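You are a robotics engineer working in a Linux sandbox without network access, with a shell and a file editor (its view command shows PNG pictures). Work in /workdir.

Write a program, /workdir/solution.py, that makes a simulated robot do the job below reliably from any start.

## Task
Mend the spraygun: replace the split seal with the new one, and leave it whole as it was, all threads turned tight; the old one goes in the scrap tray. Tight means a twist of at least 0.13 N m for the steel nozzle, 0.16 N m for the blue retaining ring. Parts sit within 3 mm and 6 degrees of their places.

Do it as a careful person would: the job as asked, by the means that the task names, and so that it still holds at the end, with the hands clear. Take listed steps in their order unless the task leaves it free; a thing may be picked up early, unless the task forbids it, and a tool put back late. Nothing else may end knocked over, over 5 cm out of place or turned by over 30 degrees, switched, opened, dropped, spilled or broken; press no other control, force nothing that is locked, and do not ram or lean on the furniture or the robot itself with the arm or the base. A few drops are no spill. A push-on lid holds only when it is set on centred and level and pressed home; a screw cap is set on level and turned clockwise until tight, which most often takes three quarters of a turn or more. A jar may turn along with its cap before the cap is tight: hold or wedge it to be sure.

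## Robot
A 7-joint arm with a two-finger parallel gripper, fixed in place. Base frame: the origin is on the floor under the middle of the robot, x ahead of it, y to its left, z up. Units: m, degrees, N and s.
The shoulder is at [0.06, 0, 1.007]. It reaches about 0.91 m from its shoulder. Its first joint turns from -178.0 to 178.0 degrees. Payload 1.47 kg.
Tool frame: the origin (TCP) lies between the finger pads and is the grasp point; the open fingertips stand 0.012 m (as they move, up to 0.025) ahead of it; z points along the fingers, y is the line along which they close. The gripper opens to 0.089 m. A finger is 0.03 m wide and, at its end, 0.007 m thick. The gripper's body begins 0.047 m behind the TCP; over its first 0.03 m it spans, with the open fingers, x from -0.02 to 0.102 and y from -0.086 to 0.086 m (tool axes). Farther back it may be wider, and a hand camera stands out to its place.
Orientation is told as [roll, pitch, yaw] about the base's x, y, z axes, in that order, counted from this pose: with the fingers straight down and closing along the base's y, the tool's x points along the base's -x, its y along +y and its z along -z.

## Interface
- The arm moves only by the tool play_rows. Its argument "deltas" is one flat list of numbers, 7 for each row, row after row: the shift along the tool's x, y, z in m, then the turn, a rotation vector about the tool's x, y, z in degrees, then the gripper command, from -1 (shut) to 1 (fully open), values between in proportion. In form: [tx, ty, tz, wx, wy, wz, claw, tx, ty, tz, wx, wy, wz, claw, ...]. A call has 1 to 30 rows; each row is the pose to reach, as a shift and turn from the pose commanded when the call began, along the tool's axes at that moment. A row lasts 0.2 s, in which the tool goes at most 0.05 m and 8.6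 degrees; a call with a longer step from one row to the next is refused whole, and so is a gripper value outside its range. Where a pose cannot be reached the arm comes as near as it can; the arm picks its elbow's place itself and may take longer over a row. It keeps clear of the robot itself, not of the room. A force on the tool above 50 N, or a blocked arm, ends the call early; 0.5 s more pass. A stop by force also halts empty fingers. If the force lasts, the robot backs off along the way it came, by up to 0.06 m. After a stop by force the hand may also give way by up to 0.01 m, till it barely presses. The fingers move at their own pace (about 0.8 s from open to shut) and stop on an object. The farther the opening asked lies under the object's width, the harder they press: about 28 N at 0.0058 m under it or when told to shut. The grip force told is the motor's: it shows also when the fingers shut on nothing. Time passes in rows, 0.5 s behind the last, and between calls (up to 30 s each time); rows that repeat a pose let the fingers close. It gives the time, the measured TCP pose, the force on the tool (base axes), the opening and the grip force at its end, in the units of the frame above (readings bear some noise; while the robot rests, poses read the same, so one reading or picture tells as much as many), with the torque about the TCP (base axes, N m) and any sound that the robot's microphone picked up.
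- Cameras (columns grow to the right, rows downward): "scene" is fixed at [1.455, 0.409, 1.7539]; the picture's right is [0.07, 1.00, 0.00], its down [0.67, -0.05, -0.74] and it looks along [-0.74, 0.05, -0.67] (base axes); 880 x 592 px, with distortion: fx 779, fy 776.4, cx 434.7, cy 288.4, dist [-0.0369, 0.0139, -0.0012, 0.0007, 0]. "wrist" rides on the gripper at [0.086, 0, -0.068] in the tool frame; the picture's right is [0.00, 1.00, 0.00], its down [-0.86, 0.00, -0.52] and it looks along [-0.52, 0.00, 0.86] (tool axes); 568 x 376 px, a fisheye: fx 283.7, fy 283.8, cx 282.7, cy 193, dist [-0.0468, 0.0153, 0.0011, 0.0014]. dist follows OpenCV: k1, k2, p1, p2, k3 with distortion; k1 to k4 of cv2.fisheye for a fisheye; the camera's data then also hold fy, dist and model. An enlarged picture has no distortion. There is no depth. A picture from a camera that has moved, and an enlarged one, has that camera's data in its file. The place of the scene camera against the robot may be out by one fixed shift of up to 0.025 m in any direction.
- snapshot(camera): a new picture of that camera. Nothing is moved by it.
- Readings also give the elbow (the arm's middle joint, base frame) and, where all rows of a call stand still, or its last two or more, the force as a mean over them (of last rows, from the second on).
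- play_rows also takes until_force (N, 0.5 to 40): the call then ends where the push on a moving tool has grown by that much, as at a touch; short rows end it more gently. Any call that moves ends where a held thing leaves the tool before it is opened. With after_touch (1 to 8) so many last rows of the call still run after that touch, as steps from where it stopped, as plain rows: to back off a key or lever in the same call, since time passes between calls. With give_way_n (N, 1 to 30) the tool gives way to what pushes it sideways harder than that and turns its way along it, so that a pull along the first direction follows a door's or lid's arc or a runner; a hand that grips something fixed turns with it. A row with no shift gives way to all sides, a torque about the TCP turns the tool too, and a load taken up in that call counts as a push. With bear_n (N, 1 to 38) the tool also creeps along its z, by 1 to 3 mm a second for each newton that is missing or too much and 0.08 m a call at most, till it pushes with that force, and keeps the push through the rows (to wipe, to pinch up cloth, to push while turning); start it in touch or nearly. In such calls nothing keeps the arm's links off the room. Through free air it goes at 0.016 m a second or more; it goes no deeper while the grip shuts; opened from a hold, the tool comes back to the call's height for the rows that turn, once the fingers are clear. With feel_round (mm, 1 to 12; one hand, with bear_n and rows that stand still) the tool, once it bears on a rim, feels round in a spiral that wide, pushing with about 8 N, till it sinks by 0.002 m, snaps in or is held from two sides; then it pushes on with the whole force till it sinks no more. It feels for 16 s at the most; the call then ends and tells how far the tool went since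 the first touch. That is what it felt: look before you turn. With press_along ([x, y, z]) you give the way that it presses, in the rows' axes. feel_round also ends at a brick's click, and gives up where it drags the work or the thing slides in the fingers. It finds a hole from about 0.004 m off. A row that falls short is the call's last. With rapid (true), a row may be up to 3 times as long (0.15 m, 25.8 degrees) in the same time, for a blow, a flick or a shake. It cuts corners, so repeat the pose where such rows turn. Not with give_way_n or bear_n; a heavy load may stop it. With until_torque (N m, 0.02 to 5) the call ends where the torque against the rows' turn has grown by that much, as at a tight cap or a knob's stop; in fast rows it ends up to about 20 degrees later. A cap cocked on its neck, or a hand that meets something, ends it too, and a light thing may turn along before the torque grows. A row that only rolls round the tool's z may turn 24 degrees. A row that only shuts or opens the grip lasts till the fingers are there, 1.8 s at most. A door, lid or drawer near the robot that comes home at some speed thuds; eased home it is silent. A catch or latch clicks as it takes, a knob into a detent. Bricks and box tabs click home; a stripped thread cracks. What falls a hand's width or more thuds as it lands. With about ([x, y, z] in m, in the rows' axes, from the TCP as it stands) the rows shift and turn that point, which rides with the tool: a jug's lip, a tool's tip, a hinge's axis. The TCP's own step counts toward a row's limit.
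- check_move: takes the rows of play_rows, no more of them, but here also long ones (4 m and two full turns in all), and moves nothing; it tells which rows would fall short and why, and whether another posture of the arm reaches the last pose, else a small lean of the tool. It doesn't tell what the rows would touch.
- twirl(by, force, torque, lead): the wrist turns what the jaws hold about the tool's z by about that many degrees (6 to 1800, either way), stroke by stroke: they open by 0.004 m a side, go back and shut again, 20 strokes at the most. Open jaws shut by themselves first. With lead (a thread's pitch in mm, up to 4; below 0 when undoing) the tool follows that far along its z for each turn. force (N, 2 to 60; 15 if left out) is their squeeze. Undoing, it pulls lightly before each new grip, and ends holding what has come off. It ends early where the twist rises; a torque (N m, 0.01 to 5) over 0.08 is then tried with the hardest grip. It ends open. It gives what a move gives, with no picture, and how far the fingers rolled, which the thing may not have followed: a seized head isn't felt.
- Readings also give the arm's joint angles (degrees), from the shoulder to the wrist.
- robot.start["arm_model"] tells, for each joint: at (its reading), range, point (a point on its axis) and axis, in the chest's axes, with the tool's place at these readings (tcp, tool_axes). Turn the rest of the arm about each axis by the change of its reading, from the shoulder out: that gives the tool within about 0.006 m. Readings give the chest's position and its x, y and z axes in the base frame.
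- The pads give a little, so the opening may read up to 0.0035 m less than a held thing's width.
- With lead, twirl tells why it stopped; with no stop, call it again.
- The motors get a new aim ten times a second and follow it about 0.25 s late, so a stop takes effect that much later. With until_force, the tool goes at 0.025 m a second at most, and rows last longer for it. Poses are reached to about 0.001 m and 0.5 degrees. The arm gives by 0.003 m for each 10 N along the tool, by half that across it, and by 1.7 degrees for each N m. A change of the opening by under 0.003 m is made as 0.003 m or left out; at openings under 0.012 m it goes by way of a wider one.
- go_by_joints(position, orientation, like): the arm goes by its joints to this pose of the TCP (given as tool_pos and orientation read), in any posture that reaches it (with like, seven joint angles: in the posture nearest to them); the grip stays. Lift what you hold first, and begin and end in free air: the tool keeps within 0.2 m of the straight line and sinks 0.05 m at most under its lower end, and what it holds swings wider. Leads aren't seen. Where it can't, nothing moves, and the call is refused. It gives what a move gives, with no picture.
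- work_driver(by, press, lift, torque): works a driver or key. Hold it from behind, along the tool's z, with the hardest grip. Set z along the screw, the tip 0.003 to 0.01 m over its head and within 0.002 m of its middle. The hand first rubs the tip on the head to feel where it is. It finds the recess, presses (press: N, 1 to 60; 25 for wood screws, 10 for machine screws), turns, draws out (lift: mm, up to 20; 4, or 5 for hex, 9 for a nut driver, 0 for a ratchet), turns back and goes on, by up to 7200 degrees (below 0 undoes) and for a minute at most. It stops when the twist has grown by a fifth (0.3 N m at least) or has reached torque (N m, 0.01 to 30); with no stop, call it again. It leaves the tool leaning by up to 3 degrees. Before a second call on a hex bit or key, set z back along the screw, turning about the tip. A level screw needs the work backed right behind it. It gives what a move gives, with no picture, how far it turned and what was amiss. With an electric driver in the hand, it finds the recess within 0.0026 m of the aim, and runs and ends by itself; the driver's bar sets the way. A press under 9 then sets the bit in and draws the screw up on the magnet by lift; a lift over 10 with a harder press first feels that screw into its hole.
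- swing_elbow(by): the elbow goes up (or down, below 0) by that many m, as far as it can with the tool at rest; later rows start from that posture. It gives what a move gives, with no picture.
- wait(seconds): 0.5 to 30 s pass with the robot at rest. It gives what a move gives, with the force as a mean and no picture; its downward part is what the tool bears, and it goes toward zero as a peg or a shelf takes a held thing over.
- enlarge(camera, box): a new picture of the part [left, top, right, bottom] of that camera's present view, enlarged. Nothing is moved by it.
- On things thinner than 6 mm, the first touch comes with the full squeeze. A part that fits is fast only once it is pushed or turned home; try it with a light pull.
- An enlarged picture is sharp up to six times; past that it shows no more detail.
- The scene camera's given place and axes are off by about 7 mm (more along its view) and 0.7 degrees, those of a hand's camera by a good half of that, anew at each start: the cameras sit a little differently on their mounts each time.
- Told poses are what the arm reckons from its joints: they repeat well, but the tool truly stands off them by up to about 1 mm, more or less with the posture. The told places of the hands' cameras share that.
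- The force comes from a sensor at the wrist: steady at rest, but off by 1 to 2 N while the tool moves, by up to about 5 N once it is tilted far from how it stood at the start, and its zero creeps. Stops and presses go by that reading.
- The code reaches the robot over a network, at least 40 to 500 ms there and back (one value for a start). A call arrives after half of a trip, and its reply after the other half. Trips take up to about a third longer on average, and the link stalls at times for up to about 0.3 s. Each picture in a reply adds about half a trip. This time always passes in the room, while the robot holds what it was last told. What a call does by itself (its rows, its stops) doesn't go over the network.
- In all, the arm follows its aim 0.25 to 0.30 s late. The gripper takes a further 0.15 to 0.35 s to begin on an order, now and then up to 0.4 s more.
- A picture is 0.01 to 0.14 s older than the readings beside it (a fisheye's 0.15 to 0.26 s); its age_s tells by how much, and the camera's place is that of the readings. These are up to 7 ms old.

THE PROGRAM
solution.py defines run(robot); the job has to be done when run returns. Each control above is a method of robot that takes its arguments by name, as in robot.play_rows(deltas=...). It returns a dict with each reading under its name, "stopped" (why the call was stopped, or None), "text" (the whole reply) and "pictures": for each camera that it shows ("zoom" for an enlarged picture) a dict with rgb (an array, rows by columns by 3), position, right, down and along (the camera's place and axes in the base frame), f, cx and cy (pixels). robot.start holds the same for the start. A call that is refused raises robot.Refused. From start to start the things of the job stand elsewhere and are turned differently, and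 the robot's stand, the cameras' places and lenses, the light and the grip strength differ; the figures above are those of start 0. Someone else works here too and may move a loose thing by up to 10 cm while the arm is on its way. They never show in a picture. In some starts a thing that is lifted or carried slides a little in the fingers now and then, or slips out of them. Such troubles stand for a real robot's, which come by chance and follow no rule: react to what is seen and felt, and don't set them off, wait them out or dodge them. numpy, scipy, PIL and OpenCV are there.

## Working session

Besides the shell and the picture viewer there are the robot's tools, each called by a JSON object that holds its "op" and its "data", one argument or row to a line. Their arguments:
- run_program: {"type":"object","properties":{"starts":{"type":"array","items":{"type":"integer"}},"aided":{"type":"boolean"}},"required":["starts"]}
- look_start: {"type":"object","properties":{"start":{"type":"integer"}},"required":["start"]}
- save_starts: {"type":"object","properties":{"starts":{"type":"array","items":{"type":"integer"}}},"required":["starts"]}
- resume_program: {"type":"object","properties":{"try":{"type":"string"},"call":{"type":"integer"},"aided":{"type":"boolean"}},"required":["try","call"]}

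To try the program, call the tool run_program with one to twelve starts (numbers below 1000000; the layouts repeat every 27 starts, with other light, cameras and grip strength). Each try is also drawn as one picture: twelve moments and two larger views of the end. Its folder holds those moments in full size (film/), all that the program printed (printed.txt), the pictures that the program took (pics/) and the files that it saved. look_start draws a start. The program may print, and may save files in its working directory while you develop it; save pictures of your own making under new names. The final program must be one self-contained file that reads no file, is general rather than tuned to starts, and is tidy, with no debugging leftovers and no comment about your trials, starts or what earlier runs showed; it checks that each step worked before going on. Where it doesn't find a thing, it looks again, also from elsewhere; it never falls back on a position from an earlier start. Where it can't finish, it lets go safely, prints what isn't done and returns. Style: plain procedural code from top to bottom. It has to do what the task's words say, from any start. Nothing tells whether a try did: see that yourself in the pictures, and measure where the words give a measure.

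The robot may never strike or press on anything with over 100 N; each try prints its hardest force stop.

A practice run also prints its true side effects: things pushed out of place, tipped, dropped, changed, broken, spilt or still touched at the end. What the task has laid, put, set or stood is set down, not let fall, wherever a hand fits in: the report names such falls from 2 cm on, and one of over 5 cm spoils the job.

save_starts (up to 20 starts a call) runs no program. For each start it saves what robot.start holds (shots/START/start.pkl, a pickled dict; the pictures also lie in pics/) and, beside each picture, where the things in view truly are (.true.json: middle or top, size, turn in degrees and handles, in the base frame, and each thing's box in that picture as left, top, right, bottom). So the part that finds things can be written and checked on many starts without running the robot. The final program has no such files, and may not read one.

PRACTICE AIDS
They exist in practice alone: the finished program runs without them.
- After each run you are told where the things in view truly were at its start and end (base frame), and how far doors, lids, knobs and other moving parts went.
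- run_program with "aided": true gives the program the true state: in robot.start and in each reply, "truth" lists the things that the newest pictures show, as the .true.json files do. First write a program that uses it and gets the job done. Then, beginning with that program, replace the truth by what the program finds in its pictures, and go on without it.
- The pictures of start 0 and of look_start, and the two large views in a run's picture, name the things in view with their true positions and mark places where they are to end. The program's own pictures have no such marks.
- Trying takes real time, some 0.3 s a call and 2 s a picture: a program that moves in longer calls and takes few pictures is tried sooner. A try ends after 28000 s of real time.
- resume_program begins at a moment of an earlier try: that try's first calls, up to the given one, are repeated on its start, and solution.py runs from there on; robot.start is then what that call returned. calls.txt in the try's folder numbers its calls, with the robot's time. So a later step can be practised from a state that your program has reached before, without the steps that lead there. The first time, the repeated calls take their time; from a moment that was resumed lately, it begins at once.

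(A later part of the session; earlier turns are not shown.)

```bash
cd /workdir && cat > ev.sh <<'E'
#!/bin/bash
# events between two calls: ./ev.sh run from to [maxlines]
awk -F'[][]' -v a=$2 -v b=$3 '$2>=a&&$2<=b' runs/$1/log.txt | grep -v ' \. \(travel\|roll_to\|open_to\)[^ ]* t=.* e=[-0-9.]*  *\($\|{.hardest\)' | grep -v 'T leaf\| spin ' | sed -e 's/<[a-z_<>]* t=[0-9.]*//' -e 's/ g=[0-9.]* j7/ j7/' -e 's/ 0\.     0\.    \]/]/' -e 's/stopped in row/stop/' -e 's/ M=[-0-9.]*//' -e 's/np.float64//g' -e 's/  */ /g' | cut -c1-${5:-165} | head -${4:-60}
E
chmod +x ev.sh; ./ev.sh 020_start55 378 450 50
```

```text
[378] T steel nozzle [0.545, 0.178, 0.963] -41.0 45 [0.943, 0.983]
[378] DROP nozzle [0.5449 0.1675 0.9745] 45
[379] . open_to p=[0.5447, 0.1675, 0.9753] o=[0.0, 44.9, -90.5] F=[0.1, -0.8, -0.3] w=0.0888 j7=-111.2 j5=47.6 e=-0.012 {'heard': 'thud'}
[379] T steel nozzle [0.527, 0.166, 0.752] -89.0 90 [0.739, 0.764]
[379] T scrap tray [0.416, 0.17, 0.751] -82.0 0 [0.74, 0.762]
[380] . drop_it t=863.5 p=[0.5447, 0.1675, 0.9753] o=[0.0, 44.9, -90.5] F=[0.5, -0.8, -0.4] w=0.0888 j7=-111.2 j5=47.6 e=-0.012 
[380] T steel nozzle [0.527, 0.164, 0.752] -89.0 90 [0.739, 0.764]
[385] CAUGHT 0.26 0.36 [0.5758 0.2126 0.8986] [0.21 0.25 0.95]
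[385] FIT gun nozzle [0.5801 0.2109 0.8903] d [-0. 0.7 -2.8] q 0.26 like 0.8 [-0.14 0.22 -0.39]
[389] FIT bench nozzle [0.5831 0.3263 0.7402] d [0.5 8.7 0.1] q 0.34 like 1.0 [-0.17 0.21 0.22]
[390] FIT bench nozzle [0.524 0.1661 0.7404] d [3.9 0.9 0.3] q 0.32 like 0.53 [-0.09 0.15 -0.09]
[391] FIT bench nozzle [0.3314 0.1149 0.7401] d [ 3.8 -0.2 -0. ] q 0.11 like 0.78 [-0.05 0.18 -0.03]
[393] . raise_elbow p=[0.5797, 0.2105, 0.9753] o=[0.1, 0.2, -22.9] F=[-0.1, 0.1, -0.5] w=0.0888 j7=-130.9 j5=-6.3 e=-0.023 {'out of reach, approached as far as the a
[397] FALLEN 0.14 0.44 [0.4666 0.2135 0.7775] [ 0.88 0.47 -0.04]
[397] FIT bench nozzle [0.4687 0.1991 0.744 ] d [-8.9 -8.5 3.9] q 0.14 like 0.0 [ 0.16 0.05 -0.38]
[398] FALLEN 0.22 0.48 [0.4711 0.1563 0.7532] [ 0.96 0.28 -0.01]
[398] FIT bench nozzle [0.4771 0.1576 0.74 ] d [-3. -5. -0.] q 0.22 like 0.0 [ 0.01 0.03 -0.19]
[399] FALLEN 0.2 0.33 [0.494 0.2994 0.7504] [ 0.94 -0.32 -0.08]
[399] FIT bench nozzle [0.4838 0.2948 0.7401] d [-8.8 -7.8 0. ] q 0.2 like 0.11 [-0.07 0.17 -0.34]
[400] FIT bench nozzle [0.5737 0.1522 0.74 ] d [-1.4 -5.4 -0.1] q 0.24 like 0.81 [-0.15 0.22 -0.26]
[401] FIT bench nozzle [0.8733 0.3466 0.7401] d [-1.8 1.5 0.1] q 0.41 like 0.8 [-0.14 0.2 -0.14]
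[402] FIT bench nozzle [0.5917 0.3362 0.7403] d [1.6 3.6 0.2] q 0.3 like 0.89 [-0.17 0.22 0.12]
[408] FALLEN 0.19 0.36 [0.4666 0.2148 0.7563] [0.99 0.17 0.04]
[408] FIT bench nozzle [0.4661 0.2135 0.7441] d [-9. 8.4 4. ] q 0.19 like 0.0 [ 0.37 0.09 -0.46]
[409] FALLEN 0.26 0.5 [0.4684 0.1527 0.7522] [-0.8 0.6 0.07]
[409] FIT bench nozzle [0.4739 0.1563 0.74 ] d [-3.7 -6.4 -0. ] q 0.26 like 0.0 [ 0.37 0.1 -0.43]
[410] FALLEN 0.23 0.28 [0.3778 0.13 0.7527] [ 0.63 -0.78 -0.01]
[410] FIT bench nozzle [0.3686 0.129 0.74 ] d [ 1. -3.6 -0. ] q 0.23 like 0.0 [ 0.54 0.15 -0.66]
[411] FIT bench nozzle [0.578 0.3291 0.7402] d [-2.1 -1. 0.1] q 0.28 like 0.99 [-0.17 0.22 0.21]
[412] FIT bench nozzle [0.3309 0.067 0.7401] d [3.3 6.9 0.1] q 0.08 like 0.68 [-0.06 0.18 -0.03]
[413] FIT bench nozzle [0.6163 0.2517 0.7481] d [3.7 1.5 8. ] q 0.26 like 0.69 [-0.14 0.19 -0.28]
[419] FALLEN 0.34 0.55 [0.3734 0.1359 0.7511] [-0.12 0.99 -0.05]
[419] FIT bench nozzle [0.367 0.1325 0.74 ] d [ 9.4 -2.6 -0. ] q 0.34 like 0.0 [ 0.53 0.16 -0.59]
[420] FALLEN 0.29 0.32 [0.3606 0.2021 0.7524] [0.06 0.02 1. ]
[420] FIT bench nozzle [0.3595 0.202 0.7401] d [-0.6 -0.7 0.1] q 0.29 like 0.0 [ 0.56 0.18 -0.51]
[421] FALLEN 0.27 0.42 [0.4739 0.1479 0.7547] [0.96 0.29 0.03]
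[421] FIT bench nozzle [0.4739 0.1489 0.7402] d [-8.7 -6.3 0.1] q 0.27 like 0.0 [ 0.35 0.1 -0.46]
[422] FIT bench nozzle [0.5732 0.3437 0.74 ] d [ 3.1 6.1 -0.1] q 0.19 like 0.79 [-0.19 0.24 0.03]
[423] FIT bench nozzle [0.5837 0.1475 0.7401] d [ 1.1 -2.6 0. ] q 0.33 like 0.76 [-0.16 0.22 -0.3 ]
[424] FIT bench nozzle [0.6173 0.2494 0.7481] d [4.6 4.3 8.1] q 0.15 like 0.67 [-0.14 0.2 -0.32]
[430] FALLEN 0.2 0.44 [0.477 0.1493 0.7765] [ 0.98 -0.2 -0.03]
[430] FIT bench nozzle [0.4749 0.1566 0.7401] d [-5.2 -8.5 0. ] q 0.2 like 0.0 [ 0.01 0.04 -0.27]
[431] FALLEN 0.17 0.5 [0.4671 0.2058 0.7581] [0.99 0.13 0.01]
[431] FIT bench nozzle [0.4683 0.2078 0.7442] d [-6.8 0.1 4.1] q 0.17 like 0.0 [ 0.01 0.05 -0.3 ]
[432] FALLEN 0.2 0.29 [0.3724 0.1732 0.7752] [1. 0. 0.03]
[432] FIT bench nozzle [0.3625 0.1703 0.7401] d [-0.1 7.7 -0. ] q 0.2 like 0.0 [ 0.5 0.17 -0.41]
[433] FIT bench nozzle [0.5852 0.3461 0.7401] d [-2.4 6. 0.1] q 0.21 like 1.0 [-0.18 0.24 0.37]
[434] FIT bench nozzle [0.5753 0.149 0.7397] d [-2.3 1.4 -0.4] q 0.43 like 0.78 [-0.16 0.23 -0.34]
[435] FIT bench nozzle [0.5831 0.3004 0.7401] d [-4.5 -7.3 -0. ] q 0.25 like 0.86 [-0.17 0.22 -0.14]
[439] FALLEN 0.25 0.53 [0.5869 0.3394 0.7591] [1. 0. 0.09]
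```

```bash
cd /workdir && wc -l src/*.py && cat build.sh && ls runs | tail -20
```

```text
   92 src/p1_head.py
   57 src/p2_camera.py
  238 src/p3_fit.py
  143 src/p4_colour.py
  183 src/p5_arm.py
  217 src/p6_plan.py
  233 src/p7_survey.py
  351 src/p8_steps.py
   40 src/z_dbg.py
 1554 total
#!/bin/bash
cd /workdir
python3 - "$1" <<'P'
import glob,sys
s='\n\n'.join(open(f).read() for f in sorted(glob.glob('src/p*.py')))
if sys.argv[1]=='final': s=''.join(l for l in s.splitlines(True) if not l.rstrip().endswith('# DBG'))
else: s+=open('src/z_dbg.py').read()+(open(sys.argv[1]).read() if sys.argv[1] else '')
open('solution.py','w').write(s); compile(s,'solution.py','exec'); print(len(s.splitlines()),'lines')
P
016_start27
016_start35
017_start30
018_start27
018_start34
018_start35
018_start39
018_start42
018_start43
018_start47
018_start53
019_start34
020_start55
020_start57
020_start58
020_start61
020_start62
020_start66
020_start69
020_start74
```

```bash
cd /workdir && cat src/p1_head.py src/p2_camera.py src/p3_fit.py
```

```text
"""Replaces the split seal of a spraygun that stands nose up in its holder.

The nose comes apart as ring, cap, nozzle, baffle and seal, and goes together the other way round.
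Things are found by their colours and then measured by fitting their outlines to enlarged pictures.
Lengths are in metres; angles are in degrees, except in poses and in the camera's mount error.
"""
from types import SimpleNamespace

import cv2
import numpy as np
from scipy import ndimage
from scipy.optimize import least_squares
from scipy.spatial.transform import Rotation

UP = np.array([0.0, 0.0, 1.0])

# Each part has
#   its height; drums (radius, foot, top) and rims (radius, height): its outline; face: a circle on its top face;
#   tint: its red, blue and brightness against the bench, if even; width and hold: where the fingers take it;
#   seat: the height of its foot over that of the fitted ring; clear: how far over its seat it is free of the gun;
#   tilts: how its axis may stand when it has fallen over;
#   and a thread (pitch in mm, length, least twist in N m) or the angle after which its looks repeat.
RING = dict(name='retaining ring', height=0.033, drums=[(0.02455, 0, 0.033)], rims=[(0.0166, 0.033), (0.0205, 0)],
            face=(0.0206, 0.033), tint=(-0.43, 0.5, -0.25), width=0.049, hold=(0.006, 0.033),
            seat=0.0, clear=0.065, tilts=(90, 180), pitch=1.5, thread=0.0052, least_twist=0.16)
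CAP = dict(name='air cap', height=0.036, drums=[(0.019, 0, 0.003), (0.016, 0.003, 0.0242)],
           rims=[(0.00465, 0.0242), (0.0125, 0)], face=(0.011, 0.0242), tint=(0.02, -0.32, 0.0), width=0.032,
           hold=(0.0075, 0.0242), seat=0.026, clear=0.026, tilts=(98, 180), repeat=180)
NOZZLE = dict(name='nozzle', height=0.0235, drums=[(0.01158, 0, 0.012)],
              rims=[(0.0085, 0.012), (0.00305, 0.0235), (0.0065, 0)], face=(0.0098, 0.012), tint=(-0.14, 0.19, 0.1),
              width=0.023, hold=(0.0018, 0.012), seat=0.026, clear=0.012, tilts=(90,),
              pitch=1.0, thread=0.003, least_twist=0.13)
BAFFLE = dict(name='baffle', height=0.010, drums=[(0.017, 0, 0.010)], rims=[(0.0065, 0.010), (0.0065, 0)],
              face=(0.0145, 0.010), tint=(-0.13, 0.21, -0.55), width=0.034, hold=(0.0015, 0.010),
              seat=0.016, clear=0.022, tilts=(90,), repeat=45)
OLD_SEAL = dict(name='old seal', height=0.008, drums=[(0.015, 0, 0.008)], rims=[(0.0065, 0.008), (0.0065, 0)],
                face=(0.011, 0.008), tint=None, width=0.030, hold=(0.0013, 0.008), seat=0.008, clear=0.030, tilts=(90,))
NEW_SEAL = dict(OLD_SEAL, name='new seal', tint=(-0.57, -0.13, 0.05))
PARTS = (RING, CAP, NOZZLE, BAFFLE, OLD_SEAL, NEW_SEAL)
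CAP_IN_RING = dict(CAP, drums=[(0.016, 0.008, 0.0242)], hold=(0.0145, 0.0242))
NOSE = dict(drums=RING['drums'] + [(0.016, 0.033, 0.0502)], rims=[(0.0166, 0.033), (0.00465, 0.0502)])

# The gun and its holder as boxes (x from, x to, half width, top) over the bench, with the handle along -x.
GUN_BOXES = ((-0.05, 0.05, 0.045, 0.008), (-0.013, 0.013, 0.072, 0.012), (-0.146, -0.12, 0.007, 0.042),
             (-0.126, -0.07, 0.011, 0.059), (-0.07, 0.0, 0.011, 0.067), (-0.102, -0.06, 0.008, 0.087),
             (-0.06, 0.047, 0.008, 0.099), (0.025, 0.047, 0.022, 0.066), (-0.025, 0.025, 0.025, 0.19))
RING_OVER_BENCH = 0.127
TRAY = dict(half=(0.045, 0.055), rim=0.022, floor=0.004, tint=(0.47, 0.15, -0.4))
TINT_WEIGHTS = np.array([1, 1, 0.3])

SHOULDER = np.array([0.06, 0.0, 1.007])
UPPER_ARM, FOREARM, ARM_LENGTH, HAND_LENGTH, WRIST_OFFSET = 0.2977, 0.351, 0.641, 0.2467, 0.076
FULL_OPENING = 0.089
LEAN_RANGE = (-28, 45)

# The map of the bench: its steps and size, and the least and the most that a nameless thing on it is taken to rise.
CELL, LEVEL, MAP_CELLS, LOW, TALL = 0.0025, 0.005, 289, 0.025, 0.28


class Trouble(Exception):
    """The job cannot go on."""


class Slip(Exception):
    """The part has left the fingers."""


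def unit(v):
    return v / (np.linalg.norm(v, axis=-1, keepdims=True) + 1e-12)


def ramp(value, low, high):
    """0 at low, 1 at high, and level beyond them."""
    return np.clip((value - low) / (high - low), 0, 1)


def wrapped(angle, period=360):
    return (angle + period / 2) % period - period / 2


def turn_about_up(angle):
    return Rotation.from_euler('z', angle, degrees=True).as_matrix()


def circle(radius, height, count=16):
    a = np.linspace(0, 2 * np.pi, count, endpoint=False)
    return np.column_stack([radius * np.cos(a), radius * np.sin(a), np.full(count, height)])


def lattice(*ticks):
    """All combinations of these ticks, one to a row."""
    return np.stack(np.meshgrid(*ticks, indexing='ij'), -1).reshape(-1, len(ticks))
# ---------------------------------------------------------------- cameras

def make_view(picture, correction=None):
    """A picture with its camera's place and axes; correction is the measured error of the mount."""
    axes = np.column_stack([picture['right'], picture['down'], picture['along']]).astype(float)
    view = dict(picture, told_axes=axes, told_place=np.array(picture['position'], float))
    view['log'] = np.log(picture['rgb'].astype(np.float32) + 12)
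    return corrected(view, np.zeros(6) if correction is None else correction)


def corrected(view, correction):
    return dict(view, place=view['told_place'] + view['told_axes'] @ correction[:3],
                axes=view['told_axes'] @ Rotation.from_rotvec(correction[3:]).as_matrix())


def project(view, points):
    """Pixels of points of the base frame; what lies behind the camera goes far outside."""
    q = (np.asarray(points, float) - view['place']) @ view['axes']
    depth = np.maximum(q[..., 2], 1e-4)
    x, y = q[..., 0] / depth, q[..., 1] / depth
    r2 = x * x + y * y
    k = view.get('dist')
    if view.get('model') == 'fisheye':
        r = np.sqrt(r2) + 1e-12
        a = np.arctan(r)
        s = a * a
        gain = a * (1 + s * (k[0] + s * (k[1] + s * (k[2] + s * k[3])))) / r
        x, y = x * gain, y * gain
    elif k is not None:
        r2 = np.minimum(r2, 4)
        gain = 1 + r2 * (k[0] + r2 * (k[1] + r2 * k[4]))
        x, y = (x * gain + 2 * k[2] * x * y + k[3] * (r2 + 2 * x * x),
                y * gain + 2 * k[3] * x * y + k[2] * (r2 + 2 * y * y))
    pixels = np.stack([view['cx'] + view['f'] * x, view['cy'] + view.get('fy', view['f']) * y], -1)
    return np.where(q[..., 2:] > 0.005, pixels, -1e4)


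def rays(view, pixels):
    """Unit directions, in the base frame, through these pixels."""
    matrix = np.array([[view['f'], 0, view['cx']], [0, view.get('fy', view['f']), view['cy']], [0, 0, 1.0]])
    pixels = np.asarray(pixels, float).reshape(-1, 1, 2)
    undo = cv2.fisheye.undistortPoints if view.get('model') == 'fisheye' else cv2.undistortPoints
    flat = undo(pixels, matrix, np.array(view.get('dist', np.zeros(4)), float)).reshape(-1, 2)
    return unit(np.column_stack([flat, np.ones(len(flat))]) @ view['axes'].T)


def sample(image, pixels, outside=0.0):
    """The image's values at these pixels."""
    flat = np.clip(pixels, -9, 9000).reshape(-1, 2).astype(np.float32)
    padded = np.vstack([flat, np.zeros((-len(flat) % 512, 2), np.float32)]).reshape(-1, 512, 2)
    got = cv2.remap(image, padded, None, cv2.INTER_LINEAR, borderValue=(outside,) * 4)
    return got.reshape((-1,) + image.shape[2:])[:len(flat)].reshape(pixels.shape[:-1] + image.shape[2:])


def in_picture(view, pixels, margin=2):
    height, width = view['rgb'].shape[:2]
    return np.all((pixels >= margin) & (pixels < [width - 1 - margin, height - 1 - margin]), -1)
# ---------------------------------------------------------------- outlines of turned parts

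def frame_of(pose):
    """A pose is the middle of a part's foot and its lean as a rotation vector about base x and y."""
    return Rotation.from_rotvec([pose[3], pose[4], 0]).as_matrix()


def placed(pose, points):
    return points @ frame_of(pose).T + pose[:3]


def upright(foot):
    return np.r_[foot, 0, 0]


def axis_of(pose):
    return frame_of(pose)[:, 2]


def middle_of(part, pose):
    return pose[:3] + axis_of(pose) * part['height'] / 2


def tilted(part, middle, tilt, heading):
    """The pose of a part with its middle here and its axis tilted by so much toward this heading."""
    pose = np.r_[middle, np.radians(tilt) * turn_about_up(heading)[:2, 1]]
    return pose - np.r_[axis_of(pose) * part['height'] / 2, 0, 0]


def depth_under(part, axis):
    """How far the part's lowest point lies under its middle when its axis points so."""
    corners = [(r, z) for r, low, high in part['drums'] for z in (low, high)] + [(0, 0), (0, part['height'])]
    return max(r * np.hypot(axis[0], axis[1]) + (part['height'] / 2 - z) * axis[2] for r, z in corners)


def outline(shape, pose, view, blocks=()):
    """The shape's edges that the camera sees, as points and tangents in the shape's own frame."""
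    eye = (view['place'] - pose[:3]) @ frame_of(pose)
    points, tangents = [], []
    for r, z in shape['rims'] + [(r, z) for r, low, high in shape['drums'] for z in (low, high)]:
        a = np.linspace(0, 2 * np.pi, int(12 + r * 3600), endpoint=False)
        points.append(np.column_stack([r * np.cos(a), r * np.sin(a), np.full(len(a), z)]))
        tangents.append(np.column_stack([-np.sin(a), np.cos(a), 0 * a]))
    for r, low, high in shape['drums']:
        if np.hypot(eye[0], eye[1]) > 1.2 * r:
            z = np.arange(low + 0.0015, high - 0.001, 0.002)
            for side in (-1, 1):
                a = np.arctan2(eye[1], eye[0]) + side * np.arccos(r / np.hypot(eye[0], eye[1]))
                points.append(np.column_stack([np.full(len(z), r * np.cos(a)), np.full(len(z), r * np.sin(a)), z]))
                tangents.append(np.tile([0, 0, 1.0], (len(z), 1)))
    points, tangents = np.vstack(points), np.vstack(tangents)
    sight = points[:, None] + unit(eye - points)[:, None] * np.arange(0.0007, 0.07, 0.0007)[:, None]
    radius = np.hypot(sight[..., 0], sight[..., 1])
    hidden = np.zeros(len(points), bool)
    for r, low, high in shape['drums']:
        hidden |= ((radius < r - 0.0001) & (sight[..., 2] > low) & (sight[..., 2] < high)).any(1)
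    for centre, axes, half in blocks:
        hidden |= (np.abs((placed(pose, sight) - centre) @ axes) < half).all(2).any(1)
    seen = ~hidden & in_picture(view, project(view, placed(pose, points)), 4)
    return points[seen], tangents[seen]


def edge_normals(view, points, tangents):
    pixels = project(view, points)
    along = unit(project(view, points + 1e-4 * tangents) - pixels)
    return pixels, np.stack([-along[..., 1], along[..., 0]], -1).astype(np.float32)


def pixel_size(view, point):
    """Pixels per metre at this point."""
    return view['f'] / max(0.02, (point - view['place']) @ view['axes'][:, 2])


def edge_scores(view, points, tangents, blur):
    """How well each of many sets of outline points lies on edges of the picture, from 0 to 1."""
    sigma = max(0.7, blur * pixel_size(view, points.mean((0, 1))))
    smooth = cv2.GaussianBlur(view['log'], (0, 0), sigma)
    pixels, normals = edge_normals(view, points, tangents)
    slopes = [sample(cv2.Sobel(smooth, -1, 1 - i, i, scale=sigma / 8), pixels) * normals[..., i, None] for i in (0, 1)]
    strength = np.linalg.norm(slopes[0] + slopes[1], axis=-1)
    return (strength / (strength + 0.05)).mean(1)


def find_edges(view, pose, points, tangents, reach):
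    """For each outline point the nearest clear edge across it: its pixel, the normal and a weight."""
    pixels, normals = edge_normals(view, placed(pose, points), tangents @ frame_of(pose).T)
    span = max(2.5, reach * pixel_size(view, pose[:3]))
    steps = np.arange(-np.ceil(span) - 1, np.ceil(span) + 1.1, 0.5)
    sideways = np.column_stack([normals[:, 1], -normals[:, 0]])
    probes = pixels[:, None] + normals[:, None] * steps[:, None]
    profile = np.mean([sample(view['log'], probes + k * sideways[:, None]) for k in (-3, -1.5, 0, 1.5, 3)], 0)
    slope = np.linalg.norm(ndimage.gaussian_filter1d(profile, 2.0, axis=1, order=1, mode='nearest'), axis=2) * 2
    peak = (slope[:, 1:-1] >= slope[:, :-2]) & (slope[:, 1:-1] > slope[:, 2:])
    merit = np.sqrt(slope[:, 1:-1]) * peak * np.exp(-(steps[1:-1] / span) ** 2)
    row, best = np.arange(len(points)), merit.argmax(1) + 1
    before, top, after = slope[row, best - 1], slope[row, best], slope[row, best + 1]
    offset = steps[best] + 0.25 * np.clip((before - after) / np.minimum(before - 2 * top + after, -1e-9), -1, 1)
    weight = np.clip((top - 0.012) / 0.03, 0, 1) * (merit.max(1) > 0) * in_picture(view, pixels, span)
    return pixels + normals * offset[:, None], normals, weight


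def edge_gaps(view, pose, points, edges):
    """The distances, in metres at the part, of the outline from the edges found."""
    pixels, normals, _ = edges
    return ((project(view, placed(pose, points)) - pixels) * normals).sum(1) / pixel_size(view, pose[:3])


def agreement(view, pose, points, tangents):
    """The share of the outline that lies right on an edge."""
    edges = find_edges(view, pose, points, tangents, 0.0006)
    limit = max(0.0003, 0.8 / pixel_size(view, pose[:3]))
    return float(np.mean((np.abs(edge_gaps(view, pose, points, edges)) < limit) & (edges[2] > 0.1)))


def grid_shifts(directions, reaches, steps):
    """Shifts on a grid along these directions."""
    ticks = [np.arange(-int(r / s), int(r / s) + 1) * s for r, s in zip(reaches, steps)]
    return lattice(*ticks) @ np.asarray(directions, float)


def slide(view, shape, pose, shifts, blur, blocks=()):
    """The pose after the shift that lays the outline best on the picture's edges, and its score."""
    points, tangents = outline(shape, pose, view, blocks)
    if len(points) < 20:
        return pose, 0.0
    thin = max(1, len(points) // 140)
    scores = edge_scores(view, placed(pose, points[::thin]) + shifts[:, None], tangents[::thin] @ frame_of(pose).T, blur)
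    return pose + np.r_[shifts[scores.argmax()], 0, 0], scores.max()


def robust(errors, mild=False):
    """Errors squeezed so that a stray edge counts for little."""
    size = 2 * (np.sqrt(1 + errors ** 2) - 1) if mild else np.log1p(errors ** 2)
    return np.sign(errors) * np.sqrt(size)


def fit_pose(views, shape, pose, freedom, blocks=()):
    """Fits the outline to the pictures; each row of freedom is a likely change of the pose.

    Gives the pose and the share of its outline that lies on edges."""
    freedom = np.asarray(freedom, float)
    x = np.zeros(len(freedom))
    for reach in (0.0015, 0.001, 0.0006, 0.0004):
        now = pose + x @ freedom
        lines = [outline(shape, now, v, blocks) for v in views]
        if min(len(points) for points, _ in lines) < 20:
            return now, 0.0
        edges = [find_edges(v, now, *line, reach) for v, line in zip(views, lines)]

        def misfit(y):
            gaps = [edge_gaps(v, pose + y @ freedom, line[0], e) * np.sqrt(e[2]) for v, line, e in zip(views, lines, edges)]
            return np.r_[robust(np.concatenate(gaps) / (0.3 * reach)), y]

        x = least_squares(misfit, x, max_nfev=20).x
    now = pose + x @ freedom
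    return now, float(np.mean([agreement(v, now, *line) for v, line in zip(views, lines)]))


def best_fit(view, shape, guesses, shifts, blur, freedom, blocks=()):
    """Slides the outline from each guessed pose, fits the likeliest few, and gives the best pose and its quality."""
    slid = sorted((slide(view, shape, guess, shifts, blur, blocks) for guess in guesses), key=lambda found: -found[1])
    return max((fit_pose([view], shape, pose, freedom, blocks) for pose, _ in slid[:5]), key=lambda found: found[1])


def fit_mount(views, shape, pose, height_doubt):
    """Fits the place of an upright shape and the wrist camera's mount error to views from several sides."""
    spread = np.r_[0.02, 0.02, height_doubt, 0.004, 0.004, 0.004, 0.01, 0.01, 0.01]
    x = np.zeros(9)

    def state(y):
        return pose + np.r_[(y * spread)[:3], 0, 0], [corrected(v, (y * spread)[3:]) for v in views]

    for reach in (None, 0.001, 0.0006, 0.0004):
        now, seen = state(x)
        first = reach is None
        if first:
            reach, alone = 0.0005, [locate_alone(v, shape, now)[0] for v in seen]
        else:
            alone = [now] * len(seen)
        lines = [outline(shape, p, v) for v, p in zip(seen, alone)]
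        if min(len(points) for points, _ in lines) < 20:
            return now, np.zeros(6), 0.0
        edges = [find_edges(v, p, *line, reach) for v, p, line in zip(seen, alone, lines)]

        def misfit(y):
            there, cameras = state(y)
            gaps = [edge_gaps(v, there, line[0], e) * np.sqrt(e[2]) for v, line, e in zip(cameras, lines, edges)]
            return np.r_[robust(np.concatenate(gaps) / (0.3 * reach), first), 2.5 * y]

        x = least_squares(misfit, x, max_nfev=40).x
    now, seen = state(x)
    return now, (x * spread)[3:], float(np.mean([agreement(v, now, *line) for v, line in zip(seen, lines)]))


def locate_alone(view, shape, pose, reach=0.014):
    """The upright shape's place as one picture shows it, searched across and along the line of sight."""
    sight = unit(pose[:3] - view['place'])
    right = unit(np.cross(view['axes'][:, 1], sight))
    ways = np.array([right, np.cross(sight, right), sight])
    far = np.linalg.norm(pose[:3] - view['place'])
    shifts = grid_shifts(ways, (reach, reach, 0.17 * far), (0.001, 0.001, 0.04 * far))
    freedom = np.column_stack([ways * [[0.004], [0.004], [0.05 * far]], np.zeros((3, 2))])
    return best_fit(view, shape, [pose], shifts, 0.0007, freedom)


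def fit_fallen(view, part, ground):
    """The part's pose near this point of the ground, be it standing, leaning, lying or on top of something."""
    attitudes = [(0, 0)] + [(16, heading) for heading in range(0, 360, 45)]
    attitudes += [(tilt, heading) for tilt in part['tilts'] for heading in range(0, 360 if tilt < 180 else 1, 10)]
    middle = ground + part['face'][1] / 2 * UP
    upward = (view['place'] - middle) / (view['place'] - middle)[2]
    heights = [depth_under(part, axis_of(tilted(part, middle, *attitude))) for attitude in attitudes]
    guesses = [tilted(part, middle + upward * (ground[2] + height - middle[2]), *attitude)
               for attitude, height in zip(attitudes, heights)]
    shifts = grid_shifts(np.eye(3)[:2], (0.013, 0.013), (0.0016, 0.0016))
    shifts = np.vstack([shifts + upward * height for height in (0, 0.009, 0.022)])
    return best_fit(view, part, guesses, shifts, 0.0009, np.diag([0.003, 0.003, 0.002, 0.08, 0.08]))


def marks_of(part):
    """The edges, as points and tangents, that show how the cap (its horns) or the baffle (its dots) is turned."""
    if part['name'] == CAP['name']:
        side = np.linspace(-0.002, 0.002, 5)
        points = np.vstack([lattice(0.0105 + side, [-0.0036, 0.0036], [0.035]), lattice([0.0071, 0.0139], side, [0.035])])
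        tangents = np.repeat(np.eye(3)[:2], 10, axis=0)
    else:
        points, tangents = circle(0.0012, 0.010, 8) + [0.0122, 0, 0], np.cross(UP, circle(1, 0, 8))
    turns = [turn_about_up(angle).T for angle in range(0, 360, part['repeat'])]
    return np.vstack([points @ turn for turn in turns]), np.vstack([tangents @ turn for turn in turns])


def spin_of(views, part, pose):
    """How the part is turned about its axis, as far as its symmetry shows."""
    spins = np.arange(0, part['repeat'], 0.5)
    turns = np.array([turn_about_up(spin).T for spin in spins])
    points, tangents = marks_of(part)
    scores = sum(edge_scores(view, pose[:3] + points @ turns, tangents @ turns, 0.0004) for view in views)
    return spins[ndimage.gaussian_filter1d(scores, 8, mode='wrap').argmax()]
```

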